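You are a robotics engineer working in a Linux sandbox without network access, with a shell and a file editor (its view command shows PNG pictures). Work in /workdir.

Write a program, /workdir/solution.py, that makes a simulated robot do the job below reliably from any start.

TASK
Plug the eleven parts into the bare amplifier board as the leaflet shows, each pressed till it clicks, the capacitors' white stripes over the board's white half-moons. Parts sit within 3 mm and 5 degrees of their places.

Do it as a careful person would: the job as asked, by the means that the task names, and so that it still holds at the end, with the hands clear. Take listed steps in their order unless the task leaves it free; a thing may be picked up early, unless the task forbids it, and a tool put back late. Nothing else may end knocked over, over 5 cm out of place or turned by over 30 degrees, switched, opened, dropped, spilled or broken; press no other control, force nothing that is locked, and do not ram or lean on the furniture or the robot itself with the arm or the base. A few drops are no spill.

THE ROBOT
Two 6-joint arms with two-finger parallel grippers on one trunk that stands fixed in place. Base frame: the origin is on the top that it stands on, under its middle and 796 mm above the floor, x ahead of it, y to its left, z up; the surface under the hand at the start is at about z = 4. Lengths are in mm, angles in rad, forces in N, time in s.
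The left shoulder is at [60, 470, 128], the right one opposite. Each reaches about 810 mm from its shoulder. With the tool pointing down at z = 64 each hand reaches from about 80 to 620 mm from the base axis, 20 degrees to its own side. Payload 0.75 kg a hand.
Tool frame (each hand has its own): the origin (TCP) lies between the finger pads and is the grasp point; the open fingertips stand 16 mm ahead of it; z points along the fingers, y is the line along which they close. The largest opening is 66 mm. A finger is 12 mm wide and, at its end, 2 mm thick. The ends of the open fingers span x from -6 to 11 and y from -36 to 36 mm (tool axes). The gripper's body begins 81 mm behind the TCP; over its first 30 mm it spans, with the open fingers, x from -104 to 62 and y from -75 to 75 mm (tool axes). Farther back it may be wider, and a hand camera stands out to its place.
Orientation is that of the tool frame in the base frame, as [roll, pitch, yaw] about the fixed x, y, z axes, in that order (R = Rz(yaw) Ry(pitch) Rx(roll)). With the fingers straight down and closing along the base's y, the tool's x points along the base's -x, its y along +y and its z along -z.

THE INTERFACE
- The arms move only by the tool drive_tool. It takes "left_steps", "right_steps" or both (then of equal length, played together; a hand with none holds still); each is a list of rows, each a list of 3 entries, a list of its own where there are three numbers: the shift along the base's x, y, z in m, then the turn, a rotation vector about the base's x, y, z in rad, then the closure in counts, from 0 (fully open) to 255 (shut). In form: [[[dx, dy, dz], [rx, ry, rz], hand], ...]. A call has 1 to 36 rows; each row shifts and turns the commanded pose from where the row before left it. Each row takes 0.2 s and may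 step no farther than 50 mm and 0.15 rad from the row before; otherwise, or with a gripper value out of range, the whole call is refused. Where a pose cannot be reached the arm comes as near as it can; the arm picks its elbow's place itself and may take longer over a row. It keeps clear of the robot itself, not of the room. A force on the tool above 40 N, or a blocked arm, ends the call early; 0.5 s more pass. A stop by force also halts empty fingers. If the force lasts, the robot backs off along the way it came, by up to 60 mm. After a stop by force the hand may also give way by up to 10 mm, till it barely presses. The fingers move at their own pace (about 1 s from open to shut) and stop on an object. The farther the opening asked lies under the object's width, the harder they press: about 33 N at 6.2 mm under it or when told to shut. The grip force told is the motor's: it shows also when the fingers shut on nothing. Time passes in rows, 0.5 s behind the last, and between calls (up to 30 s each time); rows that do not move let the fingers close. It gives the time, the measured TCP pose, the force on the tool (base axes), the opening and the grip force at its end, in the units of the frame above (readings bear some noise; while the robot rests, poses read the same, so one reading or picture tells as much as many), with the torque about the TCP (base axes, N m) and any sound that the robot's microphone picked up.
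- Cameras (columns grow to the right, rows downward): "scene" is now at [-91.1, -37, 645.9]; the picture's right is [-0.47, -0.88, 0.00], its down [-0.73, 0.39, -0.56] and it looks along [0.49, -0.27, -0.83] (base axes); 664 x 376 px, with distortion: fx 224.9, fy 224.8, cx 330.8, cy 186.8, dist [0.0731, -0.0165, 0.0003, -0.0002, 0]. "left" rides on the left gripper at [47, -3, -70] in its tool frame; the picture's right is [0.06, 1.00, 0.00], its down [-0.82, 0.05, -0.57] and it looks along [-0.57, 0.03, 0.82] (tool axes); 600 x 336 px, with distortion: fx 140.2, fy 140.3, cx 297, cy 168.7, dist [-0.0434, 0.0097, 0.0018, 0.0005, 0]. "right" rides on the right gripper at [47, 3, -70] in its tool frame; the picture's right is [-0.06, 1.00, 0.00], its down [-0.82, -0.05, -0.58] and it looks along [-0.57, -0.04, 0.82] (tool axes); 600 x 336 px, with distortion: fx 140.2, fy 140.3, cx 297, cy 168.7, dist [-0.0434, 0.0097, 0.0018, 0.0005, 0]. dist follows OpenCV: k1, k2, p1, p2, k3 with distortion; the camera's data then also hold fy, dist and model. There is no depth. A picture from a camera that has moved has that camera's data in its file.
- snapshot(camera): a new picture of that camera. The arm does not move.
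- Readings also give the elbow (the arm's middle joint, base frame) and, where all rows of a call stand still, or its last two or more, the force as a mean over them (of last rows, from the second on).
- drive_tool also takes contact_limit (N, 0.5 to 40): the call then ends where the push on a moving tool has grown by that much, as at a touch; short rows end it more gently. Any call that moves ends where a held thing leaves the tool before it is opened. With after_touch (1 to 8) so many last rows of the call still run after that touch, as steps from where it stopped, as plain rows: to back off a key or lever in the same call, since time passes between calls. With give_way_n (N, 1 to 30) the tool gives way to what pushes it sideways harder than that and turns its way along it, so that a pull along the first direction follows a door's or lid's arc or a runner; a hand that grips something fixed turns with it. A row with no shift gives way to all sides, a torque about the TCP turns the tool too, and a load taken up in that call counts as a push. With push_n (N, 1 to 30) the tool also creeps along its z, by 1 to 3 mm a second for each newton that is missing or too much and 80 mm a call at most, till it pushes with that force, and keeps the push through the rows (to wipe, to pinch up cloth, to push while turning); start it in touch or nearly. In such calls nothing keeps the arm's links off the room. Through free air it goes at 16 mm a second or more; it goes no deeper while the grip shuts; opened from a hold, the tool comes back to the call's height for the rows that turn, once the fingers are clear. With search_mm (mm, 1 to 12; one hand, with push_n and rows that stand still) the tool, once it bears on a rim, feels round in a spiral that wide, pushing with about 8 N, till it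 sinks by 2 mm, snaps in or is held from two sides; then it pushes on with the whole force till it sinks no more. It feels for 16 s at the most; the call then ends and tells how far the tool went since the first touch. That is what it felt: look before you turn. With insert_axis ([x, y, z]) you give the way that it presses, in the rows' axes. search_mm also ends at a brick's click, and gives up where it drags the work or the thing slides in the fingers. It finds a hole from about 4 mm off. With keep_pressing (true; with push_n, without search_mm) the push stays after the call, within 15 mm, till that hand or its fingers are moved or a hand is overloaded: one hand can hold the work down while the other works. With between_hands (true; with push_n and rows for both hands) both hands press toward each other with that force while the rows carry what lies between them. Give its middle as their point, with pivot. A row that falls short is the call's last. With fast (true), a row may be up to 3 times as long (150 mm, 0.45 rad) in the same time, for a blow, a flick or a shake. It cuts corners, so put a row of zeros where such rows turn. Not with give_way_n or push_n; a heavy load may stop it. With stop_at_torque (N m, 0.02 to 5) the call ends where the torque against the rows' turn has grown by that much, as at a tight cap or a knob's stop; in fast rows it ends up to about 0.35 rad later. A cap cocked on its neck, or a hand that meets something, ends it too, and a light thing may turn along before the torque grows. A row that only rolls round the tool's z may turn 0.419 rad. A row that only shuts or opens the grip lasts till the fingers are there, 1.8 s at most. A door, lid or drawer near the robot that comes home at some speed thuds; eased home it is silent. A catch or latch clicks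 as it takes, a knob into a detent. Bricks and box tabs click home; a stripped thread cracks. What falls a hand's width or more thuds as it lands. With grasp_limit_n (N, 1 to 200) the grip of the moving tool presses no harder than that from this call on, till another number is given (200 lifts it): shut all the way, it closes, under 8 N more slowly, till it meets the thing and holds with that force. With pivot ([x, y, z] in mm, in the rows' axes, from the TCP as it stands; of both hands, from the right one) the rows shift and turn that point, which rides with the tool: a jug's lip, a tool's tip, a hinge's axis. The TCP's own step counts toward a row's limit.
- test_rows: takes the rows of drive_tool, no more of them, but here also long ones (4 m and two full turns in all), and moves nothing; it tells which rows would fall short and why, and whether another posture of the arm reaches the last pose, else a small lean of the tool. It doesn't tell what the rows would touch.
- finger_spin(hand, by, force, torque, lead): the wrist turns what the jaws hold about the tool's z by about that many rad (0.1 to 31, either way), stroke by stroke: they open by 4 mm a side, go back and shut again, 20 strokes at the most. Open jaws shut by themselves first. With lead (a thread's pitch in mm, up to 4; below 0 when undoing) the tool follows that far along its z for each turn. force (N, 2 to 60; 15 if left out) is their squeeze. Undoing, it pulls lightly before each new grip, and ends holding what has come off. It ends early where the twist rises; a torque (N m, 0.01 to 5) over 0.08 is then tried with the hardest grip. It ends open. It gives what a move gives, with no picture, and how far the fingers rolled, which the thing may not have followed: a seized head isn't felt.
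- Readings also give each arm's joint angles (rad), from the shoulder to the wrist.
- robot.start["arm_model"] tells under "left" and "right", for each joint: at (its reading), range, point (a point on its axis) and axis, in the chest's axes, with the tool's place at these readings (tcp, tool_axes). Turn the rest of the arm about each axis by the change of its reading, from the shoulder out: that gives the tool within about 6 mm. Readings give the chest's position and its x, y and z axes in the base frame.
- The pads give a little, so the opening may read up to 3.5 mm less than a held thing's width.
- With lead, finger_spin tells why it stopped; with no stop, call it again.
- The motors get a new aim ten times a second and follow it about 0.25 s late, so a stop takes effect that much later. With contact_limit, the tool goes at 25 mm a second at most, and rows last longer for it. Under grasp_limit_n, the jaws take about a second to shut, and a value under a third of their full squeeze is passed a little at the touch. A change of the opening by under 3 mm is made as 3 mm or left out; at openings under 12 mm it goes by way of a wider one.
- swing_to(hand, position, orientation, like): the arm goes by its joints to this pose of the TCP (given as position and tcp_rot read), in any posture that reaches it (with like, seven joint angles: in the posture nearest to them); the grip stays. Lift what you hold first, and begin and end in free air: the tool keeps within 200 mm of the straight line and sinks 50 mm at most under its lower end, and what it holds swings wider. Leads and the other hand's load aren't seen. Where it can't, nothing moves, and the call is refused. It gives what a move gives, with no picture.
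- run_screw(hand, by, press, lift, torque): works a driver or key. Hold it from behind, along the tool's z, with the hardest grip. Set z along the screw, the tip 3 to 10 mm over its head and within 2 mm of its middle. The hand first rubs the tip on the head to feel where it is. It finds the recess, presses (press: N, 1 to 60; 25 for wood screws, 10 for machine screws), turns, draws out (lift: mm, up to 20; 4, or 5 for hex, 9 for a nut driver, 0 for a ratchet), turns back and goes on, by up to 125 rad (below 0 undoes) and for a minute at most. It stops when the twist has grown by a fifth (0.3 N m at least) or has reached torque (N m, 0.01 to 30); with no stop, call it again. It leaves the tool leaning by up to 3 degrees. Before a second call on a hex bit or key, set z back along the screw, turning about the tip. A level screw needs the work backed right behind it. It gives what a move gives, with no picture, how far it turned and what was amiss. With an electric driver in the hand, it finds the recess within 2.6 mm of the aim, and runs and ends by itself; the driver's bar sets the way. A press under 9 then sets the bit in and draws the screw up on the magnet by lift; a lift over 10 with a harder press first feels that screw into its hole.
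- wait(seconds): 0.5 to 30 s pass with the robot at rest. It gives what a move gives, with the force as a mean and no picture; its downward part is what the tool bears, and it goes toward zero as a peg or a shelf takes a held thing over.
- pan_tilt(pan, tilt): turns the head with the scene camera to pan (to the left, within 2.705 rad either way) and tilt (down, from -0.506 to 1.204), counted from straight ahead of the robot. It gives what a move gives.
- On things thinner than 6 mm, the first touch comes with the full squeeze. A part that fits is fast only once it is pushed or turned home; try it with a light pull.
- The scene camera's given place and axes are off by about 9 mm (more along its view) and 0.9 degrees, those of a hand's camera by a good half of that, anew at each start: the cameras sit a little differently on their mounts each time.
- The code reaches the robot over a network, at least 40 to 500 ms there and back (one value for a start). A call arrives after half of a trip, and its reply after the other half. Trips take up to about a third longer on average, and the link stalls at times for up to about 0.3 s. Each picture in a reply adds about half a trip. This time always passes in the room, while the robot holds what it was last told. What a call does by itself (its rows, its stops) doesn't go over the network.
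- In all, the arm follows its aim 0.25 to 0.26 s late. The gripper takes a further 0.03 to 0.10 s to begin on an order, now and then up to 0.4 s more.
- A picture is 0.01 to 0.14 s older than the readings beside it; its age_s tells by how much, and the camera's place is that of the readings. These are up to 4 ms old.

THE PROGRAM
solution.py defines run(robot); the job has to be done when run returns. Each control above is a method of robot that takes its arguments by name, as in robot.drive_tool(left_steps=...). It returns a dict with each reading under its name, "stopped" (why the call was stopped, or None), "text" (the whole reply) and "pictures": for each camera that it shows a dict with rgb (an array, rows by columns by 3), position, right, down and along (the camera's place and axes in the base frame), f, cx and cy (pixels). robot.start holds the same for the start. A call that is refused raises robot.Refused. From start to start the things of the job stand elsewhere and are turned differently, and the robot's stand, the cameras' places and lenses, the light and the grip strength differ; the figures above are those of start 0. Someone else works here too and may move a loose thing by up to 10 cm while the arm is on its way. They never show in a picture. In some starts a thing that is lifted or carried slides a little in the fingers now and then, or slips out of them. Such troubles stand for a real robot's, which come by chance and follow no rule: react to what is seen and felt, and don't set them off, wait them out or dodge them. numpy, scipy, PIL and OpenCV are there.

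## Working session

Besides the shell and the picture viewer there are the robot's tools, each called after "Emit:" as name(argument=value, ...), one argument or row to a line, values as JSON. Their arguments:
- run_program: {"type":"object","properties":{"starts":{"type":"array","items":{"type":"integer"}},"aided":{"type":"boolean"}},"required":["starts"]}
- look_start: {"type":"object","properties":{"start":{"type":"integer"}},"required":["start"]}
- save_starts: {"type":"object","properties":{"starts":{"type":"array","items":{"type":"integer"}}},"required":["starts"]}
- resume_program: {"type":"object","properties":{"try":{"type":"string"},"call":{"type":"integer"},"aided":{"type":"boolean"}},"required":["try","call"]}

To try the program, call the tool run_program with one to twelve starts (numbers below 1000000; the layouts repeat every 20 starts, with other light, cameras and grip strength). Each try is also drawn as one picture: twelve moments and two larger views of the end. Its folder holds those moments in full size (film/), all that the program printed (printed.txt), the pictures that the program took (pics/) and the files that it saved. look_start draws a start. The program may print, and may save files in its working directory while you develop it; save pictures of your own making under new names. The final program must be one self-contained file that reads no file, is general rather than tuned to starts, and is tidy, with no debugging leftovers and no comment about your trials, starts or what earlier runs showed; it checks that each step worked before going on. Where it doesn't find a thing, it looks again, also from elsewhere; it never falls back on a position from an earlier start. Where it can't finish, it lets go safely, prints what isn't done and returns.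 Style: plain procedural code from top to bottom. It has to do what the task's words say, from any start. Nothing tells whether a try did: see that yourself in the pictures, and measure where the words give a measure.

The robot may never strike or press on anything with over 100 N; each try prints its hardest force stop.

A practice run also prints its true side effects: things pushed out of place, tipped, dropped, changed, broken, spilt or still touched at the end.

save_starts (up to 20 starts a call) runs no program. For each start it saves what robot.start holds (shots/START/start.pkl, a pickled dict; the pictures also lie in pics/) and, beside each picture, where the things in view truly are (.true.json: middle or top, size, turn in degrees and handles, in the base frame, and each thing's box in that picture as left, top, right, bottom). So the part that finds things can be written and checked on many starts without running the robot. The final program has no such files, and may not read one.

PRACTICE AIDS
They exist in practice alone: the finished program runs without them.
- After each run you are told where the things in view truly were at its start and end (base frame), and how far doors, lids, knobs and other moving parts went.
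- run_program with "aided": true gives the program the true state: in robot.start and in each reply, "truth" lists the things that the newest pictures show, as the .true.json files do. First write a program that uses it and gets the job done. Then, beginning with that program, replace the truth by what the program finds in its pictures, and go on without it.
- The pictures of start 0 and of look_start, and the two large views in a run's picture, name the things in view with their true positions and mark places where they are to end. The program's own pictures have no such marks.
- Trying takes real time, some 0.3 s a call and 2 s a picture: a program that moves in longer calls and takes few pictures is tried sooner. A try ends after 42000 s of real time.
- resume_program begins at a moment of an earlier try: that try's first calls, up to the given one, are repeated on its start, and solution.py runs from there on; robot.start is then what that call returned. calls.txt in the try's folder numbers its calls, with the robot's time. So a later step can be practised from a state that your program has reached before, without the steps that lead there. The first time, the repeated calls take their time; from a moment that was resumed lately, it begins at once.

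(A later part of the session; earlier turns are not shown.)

```bash
cd /workdir && cat src/30_see.py
```

```text
# ---------------------------------------------------------------- cameras

CAMERA_MOUNTS = {'left': pose((47.5, -3.1, -70.7), (-0.4899, -0.4615, 1.4593)),
                 'right': pose((47.5, 2.5, -69.2), (-0.4687, -0.4981, 1.5741))}
MOUNT_ERRORS = np.array([3.5, 3.5, 6, 0.008, 0.008, 0.008])


def project(view, points, camera=None):
    """The pixels (column, row) at which a view shows points."""
    camera = view['camera'] if camera is None else camera
    local = (points - camera[:3, 3]) @ camera[:3, :3]
    depth = np.maximum(local[..., 2], 1e-3)
    x, y = local[..., 0] / depth, local[..., 1] / depth
    k1, k2, p1, p2, k3 = view['dist']
    r2 = np.minimum(x * x + y * y, 9 if view['hand'] else 3.5)
    scale = 1 + r2 * (k1 + r2 * (k2 + r2 * k3))
    return np.stack([view['f'] * (x * scale + 2 * p1 * x * y + p2 * (r2 + 2 * x * x)) + view['cx'],
                     view['fy'] * (y * scale + p1 * (r2 + 2 * y * y) + 2 * p2 * x * y) + view['cy']], -1)


def pixel_rays(view):
    """The direction that each pixel of a hand's camera looks in, in the camera's axes."""
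    arm = ARM[view['hand']]
    if 'rays' not in arm:
        rows, columns = np.indices(view['rgb'].shape[:2])
        lens = np.array([[view['f'], 0, view['cx']], [0, view['fy'], view['cy']], [0, 0, 1]])
        flat = cv2.undistortPointsIter(np.stack([columns, rows], -1).reshape(-1, 1, 2).astype(float), lens,
                                       np.array(view['dist']), None, None, (cv2.TERM_CRITERIA_COUNT, 40, 0))
        arm['rays'] = np.dstack([flat.reshape(*rows.shape, 2), np.ones(rows.shape)]).astype(np.float32)
    return arm['rays']


def cover(view, points, camera=None):
    """The pixels that a convex thing covers."""
    camera = view['camera'] if camera is None else camera
    mask = np.zeros(view['rgb'].shape[:2], np.uint8)
    local = apply(inverse(camera), points)
    if local[:, 2].min() > 3:
        ring = points[cv2.convexHull((local[:, :2] / local[:, 2:]).astype(np.float32), returnPoints=False)[:, 0]]
        outline = np.concatenate([np.linspace(a, b, 8) for a, b in zip(ring, np.roll(ring, -1, 0))])
        cv2.fillPoly(mask, [np.round(np.clip(project(view, outline, camera), -2000, 2000) * 8).astype(np.int32)], 1, shift=3)
    return mask > 0


def grown(mask, pixels):
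    return cv2.dilate(mask.astype(np.uint8), cv2.getStructuringElement(cv2.MORPH_ELLIPSE, (2 * pixels + 1,) * 2)) > 0


def unhidden(view):
    """The pixels of a hand's picture that its own gripper leaves free."""
    hidden = pixel_rays(view)[..., 1] > 1.05
    hidden[[0, -1]] = hidden[:, [0, -1]] = True
    for side in (1, -1):
        sections = [finger_section(section, view['opening'], side) for section in FINGER]
        for near, far in zip(sections, sections[1:]):
            hidden = hidden | cover(view, np.r_[near, far], ARM[view['hand']]['eye'])
        tip = project(view, sections[1][0], ARM[view['hand']]['eye']).astype(int)
        hidden[tip[1]:, slice(tip[0] + 25, None) if side > 0 else slice(0, max(tip[0] - 25, 0))] = True
    return ~grown(hidden, 2)


def place_view(view):
    """Works out where a hand's picture was taken from, by the present calibration."""
    view['tool'] = tool_pose(view['hand'], view['joints'])
    view['camera'] = view['tool'] @ ARM[view['hand']]['eye']
    view['free'] = unhidden(view)
    hue = ARM[view['hand']]['tint']
    view['white'] = hue * np.percentile((view['rgb'][view['free']][::7] / hue).min(1), 85).astype(np.float32)
    return view


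def tint(views):
    """The colour cast of a camera, from the brightest pale things in its pictures."""
    casts = []
    for view in views:
        pixels = view['rgb'][view['free'] & (view['rgb'].max(2) < 253)][::7]
        white = np.median(pixels[pixels.min(1) >= np.percentile(pixels.min(1), 75)], 0)
        casts.append(white / white[1])
    return np.median(casts, 0).astype(np.float32)


def look(name):
    """Takes a picture with a hand's camera or the scene camera."""
    picture = listen(WORLD['robot'].snapshot(camera=name))['pictures'][name]
    view = {key: picture[key] for key in ('rgb', 'f', 'fy', 'cx', 'cy', 'dist')}
    if name in HANDS:
        return place_view(dict(view, hand=name, joints=ARM[name]['joints'].copy(), opening=ARM[name]['opening']))
    axes = Rotation.from_matrix(np.c_[picture['right'], picture['down'], picture['along']])
    return dict(view, hand=None, camera=pose(picture['position'], axes.as_rotvec()),
                free=np.ones(picture['rgb'].shape[:2], bool))


def sample(view, points, image=None):
    """The colours at a grid of points, and which of these points the view shows."""
    pixels = project(view, points).astype(np.float32)
    colours = cv2.remap(view['rgb'] if image is None else image, pixels[..., 0], pixels[..., 1], cv2.INTER_LINEAR)
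    shown = cv2.remap(view['free'].astype(np.uint8), pixels[..., 0], pixels[..., 1], cv2.INTER_NEAREST) > 0
    return colours.astype(np.float32), shown


def plane(frame, xs, ys):
    """A grid of points in the x-y plane of a frame."""
    return apply(frame, corners(xs, ys, [0])).reshape(len(xs), len(ys), 3)


def aimed(hand, point, distance, attitude, drop):
    """The tool's pose with this attitude whose camera has a point so many degrees below the fingertips."""
    sight = apply(attitude @ ARM[hand]['eye'] @ turn('x', drop), [0, 0, distance]) - attitude[:3, 3]
    result = attitude.copy()
    result[:3, 3] = point - sight
    return result


# ---------------------------------------------------------------- where each camera sits on its hand

FINGER_EDGES = (((-22, 5.8, -40), (-2.2, 0.3, 13.8), 20), ((0.5, 0.1, 16), (6.3, 0.1, 16), 5),
                ((8.6, 2.9, 14.2), (14.9, 15.9, -16.4), 14))


def find_edges(image, pixels, normals, reach):
    """Moves pixels along their normals onto the step from dark to bright; tells where the step is clean."""
    offsets = np.arange(-reach - 4, reach + 4.01, 0.25)
    probes = pixels[:, None] + normals[:, None] * offsets[:, None]
    levels = map_coordinates(image, [probes[..., 1], probes[..., 0]], order=1, mode='nearest')
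    steepest = ((levels[:, 8:] - levels[:, :-8]) * (levels[:, :-8] < 110))[:, 12:-12].argmax(1) + 16
    steps = np.take_along_axis(levels, steepest[:, None] + np.arange(-12, 13), 1)
    dark, bright = steps[:, :3].mean(1), steps[:, -3:].mean(1)
    found = offsets[steepest] + 3.125 - (steps - dark[:, None]).sum(1) / np.maximum(bright - dark, 1) / 4
    return pixels + normals * found[:, None], (bright - dark > 60) & (np.diff(steps).min(1) > -2.5)


def calibrate_eye(hand, views):
    """Finds the camera's pose on the hand from the outline of the fingers; tells whether they were seen well."""
    values = np.zeros(6)
    points = np.concatenate([np.linspace(a, b, count) for a, b, count in FINGER_EDGES])
    along = np.concatenate([np.tile(np.subtract(b, a), (count, 1)) for a, b, count in FINGER_EDGES])

    def eye(unknowns):
        return CAMERA_MOUNTS[hand] @ nudge(unknowns * MOUNT_ERRORS)

    def residuals(unknowns):
        return np.concatenate([((project(view, edge, eye(unknowns)) - pixels) * normals).sum(1) / 0.15
                               for view, edge, pixels, normals in found] + [unknowns])

    for reach in (24, 16, 8, 4, 2):
        found = []
        for view, side in itertools.product(views, (1, -1)):
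            edge = (points + [0, view['opening'] / 2, 0]) * [1, side, 1]
            pixels = project(view, edge, eye(values))
            tangents = project(view, edge + along * [1, side, 1] * 1e-3, eye(values)) - pixels
            normals = side * tangents[:, ::-1] * [1, -1] / np.linalg.norm(tangents, axis=1)[:, None]
            pixels, clean = find_edges(view['rgb'].max(2).astype(np.float32), pixels, normals, reach)
            found.append((view, edge[clean], pixels[clean], normals[clean]))
        values = fit(residuals, values, 6)
    ARM[hand]['eye'] = eye(values)
    return np.sum(np.abs(residuals(values)) < 2.5) > 70


# ---------------------------------------------------------------- the board

# The board's frame lies in the middle of its top, with x toward the leaflet and y to the left.
BOARD_TOP = 25.0
BOARD_SIZE = (55, 84)
# Kind of part, the middle of its place, the distance of its two holes, and the printed outline's size along x and y.
SITES = (('terminal', -36, -20, 15, 14.7, 26.8), ('terminal', -36, -64, 15, 14.7, 26.8),
         ('relay', -36, 62, 13, 18.2, 21.7), ('relay', -36, 22, 13, 18.2, 21.7),
         ('film capacitor', 0, 10, 17.5, 14.7, 26), ('choke', 0, 58, 8, 19.7, 19.7),
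         ('blue capacitor', 0, -46, 7, 19.8, 19.8),
         ('cooler', 36, -66, 11, 24.9, 19.8), ('transformer', 36, 58, 20, 27, 33),
         ('tall capacitor', 36, 10, 10, 24.8, 24.8), ('tall capacitor', 36, -28, 10, 24.8, 24.8))
STRIPED = ('blue capacitor', 'tall capacitor')
PRINT_CELL = 0.2


def board_print():
    """How white each spot of the board is, from -60 to 60 in x and from -90 to 90 in y."""
    xs, ys = np.meshgrid(np.arange(-60, 60.01, PRINT_CELL), np.arange(-90, 90.01, PRINT_CELL), indexing='ij')
    white = np.zeros(xs.shape)

    def inside(distance):
        return np.clip(0.5 - distance / PRINT_CELL, 0, 1)

    for kind, x, y, spacing, depth, width in SITES:
        dx, dy = xs - x, ys - y
        rim = np.hypot(dx, dy) - width / 2 if depth == width else np.maximum(abs(dx) - depth / 2, abs(dy) - width / 2)
        white = np.maximum(white, inside(abs(rim) - 0.35))
        if kind in STRIPED:
            white = np.maximum(white, inside(np.maximum(rim, dy)))
        for radius, level in ((2.9, 0.6), (1.6, -0.15)):
            white += (level - white) * inside(np.hypot(dx, abs(dy) - spacing / 2) - radius)
    return cv2.GaussianBlur(white.astype(np.float32), (0, 0), 1.2)


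BOARD_PRINT = board_print()


def greenness(colours):
    red, green, blue = np.moveaxis(colours, -1, 0)
    return np.clip((green - np.maximum(red, 0.85 * blue)) / (green + 10) * 8 - 1, -1, 1)


def spot_board(view, guess, reach, angles, scales, step):
    """The board's pose near a guess, from its green face; also the picture's scale and the match, up to 1."""
    xs, ys = np.arange(-reach - 70, reach + 70.1, step), np.arange(-reach - 100, reach + 100.1, step)
    colours, shown = sample(view, plane(guess, xs, ys))
    seen = (greenness(colours) * shown).astype(np.float32)
    white = cv2.GaussianBlur(BOARD_PRINT, (0, 0), step / PRINT_CELL / 2)
    best = -1e9, guess, 1.0
    for angle, scale in itertools.product(angles, scales):
        grid = plane(turn('z', -angle), np.arange(-70, 70.1, step), np.arange(-100, 100.1, step)) / scale
        face = 1 - 3 * map_coordinates(white, [(grid[..., 0] + 60) / PRINT_CELL, (grid[..., 1] + 90) / PRINT_CELL], order=1)
        beyond = np.maximum(abs(grid[..., 0]) - BOARD_SIZE[0], abs(grid[..., 1]) - BOARD_SIZE[1])
        model = np.where(beyond < 0, np.maximum(face, -1), -1.0 * (beyond < 10)).astype(np.float32)
        scores = cv2.matchTemplate(seen, model, cv2.TM_CCORR) / np.sqrt(np.abs(model).sum() * 23000 / step**2)
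        _, score, _, (column, row) = cv2.minMaxLoc(scores)
        if score > best[0]:
            best = score, guess @ shift(row * step - reach, column * step - reach) @ turn('z', angle), scale
    return best[1], best[2], best[0]


def align_board(view, camera, usable, blurs):
    """Refines a camera's pose in the board's frame on the print. Gives the pose and its information, or None."""
    smooth = cv2.GaussianBlur(view['rgb'].astype(np.float32), (0, 0), 1.0)
    plain = ((smooth[..., 1] > 1.25 * smooth[..., 0]) | (smooth.min(2) > 90)).astype(np.uint8)
    usable = usable & ~grown(cv2.morphologyEx(plain, cv2.MORPH_CLOSE, np.ones((7, 7), np.uint8)) == 0, 2)
    left, top, width, height = cv2.boundingRect((cover(view, corners((-70, 70), (-100, 100), [0]), camera) & usable).astype(np.uint8))
    if width * height < 900:
        return None
    window = np.s_[top:top + height, left:left + width]
    rays, usable, red = pixel_rays(view)[window], usable[window], view['rgb'][window][..., 0].astype(np.float32)
    for blur in blurs:
        directions = rays @ camera[:3, :3].T.astype(np.float32)
        hits = (camera[:3, 3] - directions * camera[2, 3] / np.minimum(directions[..., 2:], -1e-3)).astype(np.float32)
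        mask = usable & (abs(hits[..., 0]) < BOARD_SIZE[0] - 2) & (abs(hits[..., 1]) < BOARD_SIZE[1] - 2)
        if mask.sum() < 600:
            return None
        fine = cv2.resize((hits[..., :2] + np.float32([60, 90])) / np.float32(PRINT_CELL), None, fx=3, fy=3)
        model = cv2.remap(BOARD_PRINT, fine[..., 1], fine[..., 0], cv2.INTER_LINEAR)
        model, image = cv2.GaussianBlur(cv2.resize(model, (width, height), interpolation=cv2.INTER_AREA), (0, 0), 0.8), red
        if blur:
            share = cv2.GaussianBlur(mask.astype(np.float32), (0, 0), blur) + 1e-6
            model, image = (cv2.GaussianBlur(layer * mask, (0, 0), blur) / share for layer in (model, red))
        points, slope = hits[mask].astype(float), np.stack(np.gradient(model)[::-1], -1)[mask]
        pixels = project(view, points, camera)
        terms = [model[mask], np.ones(len(points)), points[:, 0] / 50, points[:, 1] / 80]
        for step in np.diag([0.1] * 3 + [1e-3] * 3):
            terms.append(((pixels - project(view, points, camera @ nudge(step))) * slope).sum(1) / step.max())
        terms, weights = np.array(terms), np.ones(len(points))
        for _ in range(3):
            normal = (terms * weights) @ terms.T + np.diag([1e-6] * 4 + [1e-4] * 3 + [1] * 3)
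            solution = np.linalg.solve(normal, (terms * weights) @ image[mask])
            misfit = image[mask] - solution @ terms
            weights = 1 / (1 + (misfit / (4 * np.median(abs(misfit)) + 3)) ** 2)
        camera = camera @ nudge(solution[4:] / max(solution[0], 60))
    if np.corrcoef(model[mask], image[mask])[0, 1] < 0.75:
        return None
    spread = np.linalg.inv(normal)[4:, 4:] * (3.5 * misfit.std() / solution[0]) ** 2
    return camera, spread


def board_in_view(view, reach):
    """The camera's pose in the board's frame and its covariance, or None; the board is within reach of where expected."""
    usable = view['free'] & ~parts_mask(view)
    camera = inverse(WORLD['board']) @ view['camera']
    if reach > 4:
        found, scale, _ = spot_board(view, WORLD['board'], reach, (-8, -4, 0, 4, 8), (0.9, 0.95, 1, 1.05, 1.1), 2.0)
        camera = inverse(found) @ view['camera']
        camera[:3, 3] /= scale
    return align_board(view, camera, usable, (4, 3, 2, 2, 1.5, 1, 0.5, 0, 0) if reach > 4 else (2, 1, 0.5, 0, 0))


# ---------------------------------------------------------------- calibrating the arms on the board

# Yaw, pitch and roll of the hands, from straight down, for the pictures of the board.
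CALIBRATION_ATTITUDES = {'right': ((0, -10, 0), (-10, -5, 28), (-40, 8, 0), (-85, -5, -10), (10, -30, -15), (50, 0, 0),
                                   (95, -30, 0), (150, 0, -25)),
                         'left': ((-50, -35, 0), (-10, -10, -30), (25, -5, -35), (-85, -35, 0), (-130, -15, 30),
                                  (-170, 0, 35))}
BOARD_ERRORS = np.array([15, 15, 1.5, 0.04])


def attitude(yaw, pitch=0.0, roll=0.0):
    return turn('z', yaw) @ turn('y', pitch) @ turn('x', roll) @ DOWN


def solve_arms(sightings, rough):
    """Fits the board's pose and both arms' errors to the pictures of the board."""
    def board(unknowns):
        x, y, z, yaw = unknowns[:4] * BOARD_ERRORS
        return rough @ pose((x, y, z), (0, 0, yaw))

    def errors(unknowns, hand):
        return unknowns[4:].reshape(2, -1)[HANDS.index(hand)] * ARM_ERRORS

    def residuals(unknowns):
        misfits = [unknowns]
        for view, camera, whiten in sightings:
            hand = view['hand']
            expected = tool_pose(hand, view['joints'], errors(unknowns, hand)) @ ARM[hand]['eye']
            misfits.append(whiten @ twist(inverse(board(unknowns) @ camera) @ expected))
        return np.concatenate(misfits)

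    values = fit(residuals, np.zeros(4 + 2 * len(ARM_ERRORS)), 4)
    WORLD['board'] = WORLD['bench'] = board(values)
    for hand in HANDS:
        ARM[hand]['errors'] = errors(values, hand)
    return residuals(values)


def standpoint(hand, point, attitude_, nearest, drop, room=25.0):
    """The nearest pose with this attitude from which a hand sees a point, or None."""
    heights, points = widened(height_map(), 10), hand_points(hand)
    for distance in np.arange(nearest, nearest + 260, 15):
        goal = aimed(hand, point, distance, attitude_, drop)
        if reachable(joints_for(hand, goal), 0.05) and headroom(heights, goal, points) > room:
            return goal
    return None


def calibrate_hand(hand, sightings, rough):
    """Calibrates one camera on its fingers and one arm on the board. Gives the pictures, or None."""
    views = []
    for x, y in ((190, 130), (160, 60), (170, 220)):
        if travel(hand, shift(x, y * SIDE[hand], 140) @ attitude(0, 35)):
            for opening in (26, WIDEST):
                set_opening(hand, opening)
                views.append(look(hand))
            if calibrate_eye(hand, views[-2:]):
                break
    else:
        return None
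    count = 0
    for angles in CALIBRATION_ATTITUDES[hand]:
        goal = standpoint(hand, WORLD['board'][:3, 3], attitude(*angles), 150 if count else 220, 28)
        if goal is None or not travel(hand, goal):
            continue
        views.append(look(hand))
        found = board_in_view(views[-1], 24 if count else 60)
        if found is not None:
            whiten = np.linalg.cholesky(np.linalg.inv(found[1] + np.diag([0.15] * 3 + [0.0008] * 3) ** 2)).T
            sightings.append((views[-1], found[0], whiten))
            solve_arms(sightings, rough)
            count += 1
    return views if count >= 3 else None


def find_board():
    """The board's rough pose from the scene camera, or None."""
    for pan, tilt in ((-0.2, 0.95), (0.3, 0.9), (-0.7, 0.9)):
        read(WORLD['robot'].pan_tilt(pan=pan, tilt=tilt))
        view = look('scene')
        found, _, score = spot_board(view, shift(360, 0, BOARD_TOP), 330, range(-30, 31, 3), [1.0], 3.0)
        if score > 0.5:
            return found
    return None
```

```bash
cd /workdir && cat src/40_shapes.py src/60_plan.py
```

```text
# ---------------------------------------------------------------- the shapes of the parts

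# Colour against white paper, and the least and most light that a face of it may catch.
MATERIALS = {'green': ((0.29, 0.67, 0.33), 0.38, 1.4), 'orange': ((0.99, 0.52, 0.22), 0.4, 1.35),
             'red': ((0.76, 0.25, 0.25), 0.38, 1.45), 'blue': ((0.22, 0.34, 0.68), 0.38, 1.35),
             'yellow': ((0.97, 0.79, 0.18), 0.35, 1.35), 'copper': ((0.6, 0.28, 0.07), 0.5, 1.5),
             'black': ((0.22, 0.21, 0.2), 0.3, 1.5), 'white': ((1.0, 0.98, 0.94), 0.48, 1.35),
             'metal': ((0.85, 0.85, 0.78), 0.42, 1.6), 'pink': ((1.0, 0.7, 0.75), 0.35, 1.35)}
PIN_LENGTH = 6.0


def prism(material, outline, bottom, top):
    """An upright convex solid: its corners, and its faces as rows of outward normal and distance."""
    outline = np.array(outline, float)
    edges = np.roll(outline, -1, 0) - outline
    normals = edges[:, ::-1] * [1, -1] / np.linalg.norm(edges, axis=1)[:, None]
    sides = np.c_[normals, np.zeros(len(outline)), (normals * outline).sum(1)]
    return {'material': material, 'faces': np.r_[sides, [[0, 0, 1, top], [0, 0, -1, -bottom]]],
            'corners': np.array([(x, y, z) for x, y in outline for z in (bottom, top)])}


def block(material, depth, width, bottom, top, x=0.0, y=0.0):
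    return prism(material, np.array([(1, 1), (-1, 1), (-1, -1), (1, -1)]) * (depth / 2, width / 2) + (x, y), bottom, top)


def arc(radius, degrees):
    return radius * np.c_[np.cos(np.radians(degrees)), np.sin(np.radians(degrees))]


def rod(material, diameter, bottom, top, y=0.0, sides=16):
    return prism(material, arc(diameter / 2 * (1 + 3.3 / sides**2), np.arange(sides) * 360 / sides) + (0, y), bottom, top)


def can(material, diameter, height):
    stripe = np.r_[[(0, 0)], arc(diameter / 2 + 0.5, np.linspace(-143.5, -36.5, 8))]
    return [rod(material, diameter, 0, height), prism('white', stripe, 3.4, height + 0.1),
            rod('metal', diameter * 0.67, height - 1, height + 0.2, sides=12)]


def shape(kind, size, key, solids):
    """A part's frame lies in the middle of its underside, with the pins along y, as on the board."""
    spacing = next(site[3] for site in SITES if site[0] == kind)
    pins = [rod('metal', 1.8, -PIN_LENGTH, 0, y, 5) for y in (-spacing / 2, spacing / 2)]
    points = np.concatenate([solid['corners'] for solid in solids])
    body = points[ConvexHull(points).vertices]
    tips = np.array([(0, y, -PIN_LENGTH) for y in (-spacing / 2, spacing / 2)])
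    return {'kind': kind, 'size': np.array(size, float), 'key': key, 'solids': solids + pins, 'body': body, 'tips': tips,
            'hull': np.r_[body, tips], 'middle': np.array([0, 0, size[2] / 2]), 'round': size[0] == size[1],
            'turns': (0,) if kind in STRIPED else (0, 180)}


SHAPES = {part['kind']: part for part in (
    shape('terminal', (12, 24, 16), 'green',
          [block('green', 12, 24, 0, 16)] + [block('black', 12.2, 5.8, 3.2, 7.5, 0, y) for y in (-6, 6)]
          + [rod('metal', 7.2, 15, 17, y, 8) for y in (-6, 6)]),
    shape('relay', (15.5, 19, 18), 'orange', [block('orange', 15.5, 19, 0, 18.1), block('white', 8.5, 12.5, 17, 18.3)]),
    shape('film capacitor', (12, 23, 19), 'red', [block('red', 12, 23, 0, 19)]),
    shape('choke', (16, 16, 19), 'copper',
          [rod('black', 15.6, 0, 2.6), rod('copper', 15, 2.6, 15.6), rod('black', 15.6, 15.6, 19)]),
    shape('blue capacitor', (13, 13, 22), 'blue', can('blue', 13.1, 21.7)),
    shape('tall capacitor', (18, 18, 31), 'black', can('black', 17.7, 31)),
    shape('cooler', (22, 17, 28), 'metal', [block('black', 20.4, 16, 0, 27), block('white', 20.4, 3.4, 0, 28)]
          + [block('white', 1.6, 17, 0, 28, x) for x in np.linspace(-10.2, 10.2, 6)]),
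    shape('transformer', (24, 30, 24), 'yellow',
          [block('black', 24.3, 27.5, 0, 4), block('black', 12.6, 29.6, 1, 23.4), block('yellow', 8.7, 30, 7.6, 23.6),
           block('yellow', 24, 20, 3, 21.4)]))}

# A stand's frame lies in the middle of its top. Its two slots run along y.
SLOTS = (-30, 30)
STAND_SIZE = (58, 75)
STANDS = {colour: {'middle': np.zeros(3), 'hull': corners((-58, 58), (-75, 75), (-12, 0)),
                   'solids': [block(colour, depth, 150, -12, 0, x) for depth, x in ((26, -45), (56, 0), (26, 45))]
                   + [block('black', 4, 150, -12, -0.1, x) for x in SLOTS]} for colour in ('pink', 'white')}
HOLDER = {'hull': corners((-61, 61), (-96, 96), (-21, 0)), 'solids': [block('black', 122, 192, -21, 0)]}


# ---------------------------------------------------------------- matching shapes to pictures

def patch(view, point, radius, others=(), shade=1.0):
    """A small, undistorted and white-balanced picture round a point, with the nearness of the other things in it."""
    sight = apply(inverse(view['camera']), point)
    distance = np.linalg.norm(sight)
    if sight[2] < 0.35 * distance or distance < radius + 15:
        return None
    axis = np.cross((0, 0, 1), sight / distance)
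    camera = view['camera'] @ pose(turn=axis / np.sinc(np.arccos(sight[2] / distance) / np.pi)) @ turn('z', 20)
    pitch = max(sight[2] / distance / view['f'], radius / distance / 60)
    half = int(radius / np.sqrt(distance**2 - radius**2) / pitch) + 6
    steps = np.arange(-half, half + 1) * pitch
    colours, shown = sample(view, plane(camera @ shift(z=1), steps, steps).swapaxes(0, 1))
    piece = {'camera': camera, 'pitch': pitch, 'colours': colours / view['white'], 'shown': shown, 'shade': shade,
             'steps': ((np.arange(4 * half + 2) - 2 * half - 0.5) * pitch / 2).astype(np.float32)}
    piece['others'] = np.zeros((4 * half + 2,) * 2, np.float32)
    for other in others:
        np.maximum(piece['others'], cast(piece, other['shape'], other['pose'])[0], out=piece['others'])
    return piece


def cast(piece, form, placed):
    """Draws a shape at twice a patch's resolution: the inverse depth, and the number of the face seen (0 for none)."""
    steps, local = piece['steps'], inverse(piece['camera']) @ placed
    nearness, labels = np.zeros((len(steps),) * 2, np.float32), np.zeros((len(steps),) * 2, np.intp)
    first = 1
    for solid in form['solids']:
        numbers = first + np.arange(len(solid['faces']))
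        first += len(numbers)
        points = apply(local, solid['corners'])
        flat = points[:, :2] / np.maximum(points[:, 2:], 1e-3)
        (left, top), (right, bottom) = np.searchsorted(steps, [flat.min(0), flat.max(0)])
        if left == right or top == bottom:
            continue
        normals = solid['faces'][:, :3] @ local[:3, :3].T
        distances = solid['faces'][:, 3] + normals @ local[:3, 3]
        a, b, c = (normals / distances[:, None]).astype(np.float32).T[:, :, None, None]
        planes = a * steps[left:right] + (b * steps[top:bottom, None] + c)
        front = planes[distances < 0]
        if len(front):
            near, window = front.min(0), np.s_[top:bottom, left:right]
            hit = (near > planes[distances > 0].max(0)) & (near > nearness[window])
            nearness[window][hit] = near[hit]
            labels[window][hit] = numbers[distances < 0][front[:, hit].argmin(0)]
    return nearness, labels


def palette(form):
    """The colour and the limits of light for each face number of a shape."""
    if 'palette' not in form:
        rows = [MATERIALS[solid['material']] for solid in form['solids'] for _ in solid['faces']]
        form['palette'] = [np.array(column, np.float32) for column in zip(MATERIALS['black'], *rows)]
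    return form['palette']


def compare(piece, form, placed, blur=0.0):
    """How well a placed shape explains a patch: its gain over the bare background, the misfit and the pixels covered.

    Also gives the normal equations for a small move of the shape (about its middle) and a shift of the picture.
    """
    def soften(image, width=np.hypot(0.8, blur)):
        return cv2.GaussianBlur(image, (0, 0), width)

    def shrink(image):
        return soften(cv2.resize(image, piece['shown'].shape, interpolation=cv2.INTER_AREA))

    nearness, labels = cast(piece, form, placed)
    solid = (labels > 0).astype(np.float32)
    covered = shrink(solid)
    hidden = (piece['others'] * 0.99 > nearness) & (labels > 0)
    usable = piece['shown'] & (shrink(hidden.astype(np.float32)) < 0.1) & (covered > 0.01)
    if usable.sum() < 20:
        return np.zeros(3), np.zeros((9, 9))
    seen = soften(piece['colours'], blur) if blur else piece['colours']
    outside = ((covered < 0.03) & piece['shown']).astype(np.float32)
    spread = sum(soften(np.dstack([seen * outside[..., None], outside]), width) * weight
                 for width, weight in ((1.2, 1), (3.5, 0.01)))
    behind = (spread[..., :3] + 1e-6 * seen[outside > 0].sum(0) / (outside.sum() + 1)) / (spread[..., 3:] + 1e-6)
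    base, dimmest, brightest = palette(form)
    counted = np.where(usable.repeat(2, 0).repeat(2, 1), labels, 0).ravel()
    counts = np.bincount(counted, minlength=len(base))[:, None]
    colours, misfit = np.zeros(base.shape, np.float32), seen
    for _ in range(3):
        fine = misfit.repeat(2, 0).repeat(2, 1).reshape(-1, 3)
        colours += np.stack([np.bincount(counted, channel, len(base)) for channel in fine.T], 1) / np.maximum(counts, 1)
        lit = base * np.clip((colours * base).sum(1) / (base * base).sum(1), dimmest * piece['shade'], brightest)[:, None]
        allowed = 0.05 + 0.08 * lit.max(1)
        colours = lit + (colours - lit) / np.maximum(1, np.linalg.norm(colours - lit, axis=1) / allowed)[:, None]
        colours[0] = 0
        front = shrink(colours[labels])
        misfit = seen - front - (1 - covered[..., None]) * behind
    errors = (misfit[usable] ** 2).sum(1) / 0.1**2
    gain = np.log1p(((seen - behind)[usable] ** 2).sum(1) / 0.1**2) - np.log1p(errors)
    verdict = np.array([gain.sum(), np.log1p(errors) @ covered[usable], covered[usable].sum()])
    down, across = ((np.gradient(front, axis=axis) - np.gradient(covered, axis=axis)[..., None] * behind)[usable]
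                    for axis in (0, 1))
    rows, columns = (np.argwhere(usable).T - len(usable) // 2) * piece['pitch']
    depths = covered[usable] / shrink(nearness)[usable]
    rays = np.c_[columns, rows, np.ones(len(rows))]
    slopes = np.stack([across, down, -across * columns[:, None] - down * rows[:, None]], -1) @ piece['camera'][:3, :3].T
    slopes /= -(depths * piece['pitch'])[:, None, None]
    levers = apply(piece['camera'], rays * depths[:, None]) - apply(placed, form['middle'])
    terms = np.concatenate([slopes, np.cross(levers[:, None], slopes), -across[..., None], -down[..., None],
                            misfit[usable][..., None]], -1) / np.sqrt(1 + errors)[:, None, None] / (0.2 * (1 + blur))
    return verdict, terms.reshape(-1, 9).T @ terms.reshape(-1, 9)


def match(pieces, form, prior, spreads, blurs, start=None, slack=0.6):
    """Fits a shape's pose to patches, near a prior with these spreads (mm and rad, along the axes of the frame).

    Each picture may be off by some pixels of slack. Gives the pose, and the sums of what compare() tells.
    """
    placed, verdict = prior if start is None else start, np.zeros(3)
    cameras = [piece['camera'] for piece in pieces]
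    pieces, offsets = [dict(piece) for piece in pieces], np.zeros((len(pieces), 2))
    weights = 1 / np.r_[spreads, [slack] * offsets.size] ** 2
    for blur in blurs:
        middle = apply(placed, form['middle'])
        strayed = np.r_[middle - apply(prior, form['middle']), twist(placed @ inverse(prior))[3:], offsets.ravel()]
        normal, pull, verdict = np.diag(weights), -weights * strayed, np.zeros(3)
        for k, piece in enumerate(pieces):
            numbers, equations = compare(piece, form, placed, blur)
            unknowns = np.r_[0:6, 6 + 2 * k, 7 + 2 * k]
            normal[np.ix_(unknowns, unknowns)] += equations[:8, :8]
            pull[unknowns] += equations[:8, 8]
            verdict += numbers
        step = np.linalg.solve(normal, pull) * 1.2
        placed = shift(*middle) @ nudge(step) @ shift(*-middle) @ placed
        offsets += step[6:].reshape(-1, 2)
        for piece, camera, (across, down) in zip(pieces, cameras, offsets):
            piece['camera'] = camera @ pose(turn=np.array([down, -across, 0]) * piece['pitch'])
    return placed, verdict


# ---------------------------------------------------------------- planning grasps and regrasps

CONTACT = np.array([3.4, 0, 12])
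GRIP_ROOM = 6.0
PAD_GIVE = 1.2


def roll_of(form, placed):
    """The turn about its axis by which a lying round part is off a flat side, in degrees."""
    return np.degrees(np.arctan2(placed[2, 1], placed[2, 0])) if form['round'] and abs(placed[2, 2]) < 0.7 else 0.0


def grasps(form, placed):
    """The tool's poses in a part's frame, with the width gripped and the drawback of each."""
    depth, width, height = form['size']
    azimuths = np.arange(0, 360, 22.5 if form['round'] else 90)
    spins = np.array([turn('z', roll_of(form, placed) + azimuth) for azimuth in azimuths])
    levels = ((max(height / 2, height - 12), 0.0), (height - 7, 0.02), (height - 4, 0.15))
    asides = (0, -1.7, 1.7) if form['round'] else (0, -1.7, 1.7, -3.4, 3.4)
    rows = [(shift(aside, 0, level) @ turn('y', angle), drawback + 0.01 * aside**2, 0)
            for (level, drawback), aside, angle in itertools.product(levels, asides, range(0, 360, 15))]
    rows += [(shift(0, 0, (height - PIN_LENGTH) / 2) @ turn('x', side) @ turn('z', skew) @ shift(aside, 0, up) @ turn('y', angle),
              0.8 + 0.05 * aside**2 + 0.1 * up + 0.04 * abs(skew), 1)
             for side, skew, aside, up, angle in itertools.product((90, -90), (0, -12, 12, -22, 22), (0, -1.7, 1.7), (0, 1.5),
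                                                                   range(-30, 31, 15))]
    frames, drawbacks, endwise = (np.array(column) for column in zip(*rows))
    widths = np.where(endwise, height + PIN_LENGTH, np.where(azimuths % 180 == 0, width, depth)[:, None])
    tools = spins[:, None] @ frames @ DOWN @ shift(*-CONTACT)
    return tools.reshape(-1, 4, 4), widths.ravel(), np.tile(drawbacks, len(spins))


def clearance_maps(part):
    heights = height_map(part)
    return {margin: widened(heights, margin) for margin in (-3, -1.5, 0, 1.5, 3, 6, 12)}


def crowding(tools, widths, maps):
    """The drawback of having the gripper at these poses, from how near it comes to things."""
    costs = np.full(len(tools), np.inf)
    for margin, room, cost in ((3, 3, 1.0), (6, 6, 0.25), (12, 11, 0.0)):
        chosen = np.flatnonzero(np.isfinite(costs) | (margin == 3))
        costs[chosen[headroom(maps[margin], tools[chosen], BODY_POINTS) > room]] = cost
    for width in np.unique(widths):
        chosen = np.flatnonzero((widths == width) & np.isfinite(costs))
        extra = np.full(len(tools), np.inf)
        for margin, room, cost in ((-3, -1, 5.0), (-1.5, 0, 2.5), (0, 0.5, 1.0), (1.5, 1, 0.35), (3, 1.5, 0.1), (6, 3, 0.0)):
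            chosen = chosen[headroom(maps[margin], tools[chosen], finger_points(width + GRIP_ROOM)) > room]
            extra[chosen] = cost
        costs += np.where(widths == width, extra, 0)
    return costs


def awkwardness(hand, tools):
    """The drawback of an arm's posture at these poses."""
    joints = joints_for(hand, tools)
    stretch = np.maximum(0, 0.9 - joints[:, 2]) + np.maximum(0, 0.7 - joints[:, 4])
    costs = 0.6 * stretch + 0.02 * joints[:, 3] ** 2 + 0.01 * joints[:, 5] ** 2
    return np.where(reachable(joints, 0.07) & reachable(joints_for(hand, shift(z=45) @ tools), 0.04), costs, np.inf)


def ratings(placed, on_board, tools, widths, maps):
    """The cost of holding a part at a pose by each of these grasps, for each hand."""
    tools = placed @ tools
    leans = np.degrees(np.arccos(np.clip(-tools[:, 2, 2], -1, 1)))
    chosen = np.flatnonzero((leans < 54) & (abs(tools[:, 2, 1]) < 0.42))
    costs = np.full((2, len(tools)), np.inf)
    costs[:, chosen] = [awkwardness(hand, tools[chosen]) for hand in HANDS]
    chosen = np.flatnonzero(np.isfinite(costs).any(0))
    costs[:, chosen] += 0.5 + (1.2 if on_board else 0.15) * (leans[chosen] / 45) ** 2 + 2 * tools[chosen, 2, 1] ** 2 \
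        + crowding(tools[chosen], widths[chosen], maps)
    return costs


def place_pose(place):
    """The pose of a part at a place, which goes with the board or with its stand."""
    return (place['stand']['pose'] if 'stand' in place else WORLD['board' if place['kind'] == 'board' else 'bench']) @ place['local']


def board_places(part, site):
    return [{'kind': 'board', 'site': site, 'local': shift(*SITES[site][1:3]) @ turn('z', angle), 'cost': 0.0}
            for angle in part['shape']['turns']]


def slot_places(part, maps):
    """The free places where a part can be stood in a slot."""
    limit = STAND_SIZE[1] - part['shape']['size'][1] / 2 - 5
    places = [{'kind': 'slot', 'stand': stand, 'local': shift(x, y) @ turn('z', angle), 'cost': 0.2}
              for stand, x, y, angle in itertools.product(WORLD['stands'], SLOTS, np.linspace(-limit, limit, 6), (0, 180))]
    return [place for place in places if headroom(maps[6], place_pose(place), part['shape']['body']) > -2]


def side_attitudes(part, yaws):
    """The attitudes of a part on its side that suit its grasps."""
    return [turn('z', yaw) @ turn('y', 90) @ turn('z', roll - roll_of(part['shape'], part['pose']))
            for roll, yaw in itertools.product(range(0, 360, 90), yaws)]


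def groove_places(part, maps):
    """The free places where a round part can be laid along a slot, which keeps it from rolling."""
    form = part['shape']
    places = [{'kind': 'groove', 'stand': stand, 'cost': 0.1,
               'local': shift(x, y, form['size'][0] / 2) @ lying @ shift(*-form['middle'])}
              for stand, x, y, lying in itertools.product(WORLD['stands'], SLOTS, (-45, 0, 45), side_attitudes(part, (90, -90)))]
    return [place for place in places if form['round'] and headroom(maps[6], place_pose(place), form['hull']) > -2]


def table_spots(heights):
    """Free spots on the table in front of the board, one on each side and one in the middle."""
    ring = np.c_[np.r_[arc(12, np.arange(0, 360, 45)), arc(26, np.arange(0, 360, 20))], np.zeros(26)]
    spots = []
    for ys in ((200, 160, 230), (120, 90, 60), (-110, -150, -70)):
        points = apply(WORLD['bench'], corners((-170, -200, -130), ys, [TABLE_TOP]))
        spots += [point for point in points if headroom(heights, shift(*point), ring) > -2][:1]
    return spots


def table_places(part, maps):
    """Free places on the table where a part can be laid on a side."""
    form, places = part['shape'], []
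    for point, lying in itertools.product(table_spots(maps[12]), side_attitudes(part, range(0, 360, 45))):
        tall = np.ptp(apply(lying, form['body'])[:, 2]) - form['size'].min()
        places.append({'kind': 'table', 'local': inverse(WORLD['bench']) @ laid(form, lying, point),
                       'cost': 0.01 * tall + 2 * form['round']})
    return places


def plan(part, site):
    """The cheapest way of a part to its site, by as many regrasps as it takes.

    Gives the hand and the grasp to begin with, and the places to choose from, each with the cost that remains from there.
    """
    maps = clearance_maps(part)
    tools, widths, drawbacks = grasps(part['shape'], part['pose'])
    start = ratings(part['pose'], False, tools, widths, maps) + drawbacks
    for hand, grasp in part['failed']:
        start[HANDS.index(hand)] += 1.5 * (np.linalg.norm(tools[:, :3, :3] - grasp[:3, :3], axis=(1, 2)) < 0.5)
    places, costs = [], []
    for more, enough in ((board_places(part, site), 2.3), (slot_places(part, maps), 3.3), (groove_places(part, maps), 6.0 * part['shape']['round']),
                         (table_places(part, maps), np.inf)):
        places += more
        costs += [ratings(place_pose(place), place['kind'] == 'board', tools, widths, maps) for place in more]
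        table = np.array(costs)
        final = np.array([place['kind'] == 'board' for place in places])
        remaining = np.where(final, 0, np.inf)
        for _ in range(4):
            onward = (table + remaining[:, None, None]).min(0)
            remaining = np.where(final, 0, (table + drawbacks + onward).min((1, 2)) + [place['cost'] for place in places])
        totals = start + (table + remaining[:, None, None]).min(0)
        if totals.min() < enough:
            break
    for place, cost in zip(places, remaining):
        place['remaining'] = cost
    side, index = np.unravel_index(np.argmin(totals), totals.shape)
    return {'cost': totals.min(), 'hand': HANDS[side], 'grasp': tools[index], 'width': widths[index], 'places': places}


def destination(hand, part, places):
    """The best of the places for a part as it is held, or None."""
    maps, tools, widths = clearance_maps(part), inverse(part['in hand'])[None], np.array([ARM[hand]['opening'] + PAD_GIVE])
    costs = [place['remaining'] + ratings(place_pose(place), place['kind'] == 'board', tools, widths, maps)[HANDS.index(hand), 0]
             for place in places]
    return places[int(np.argmin(costs))] if np.isfinite(min(costs)) else None
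```

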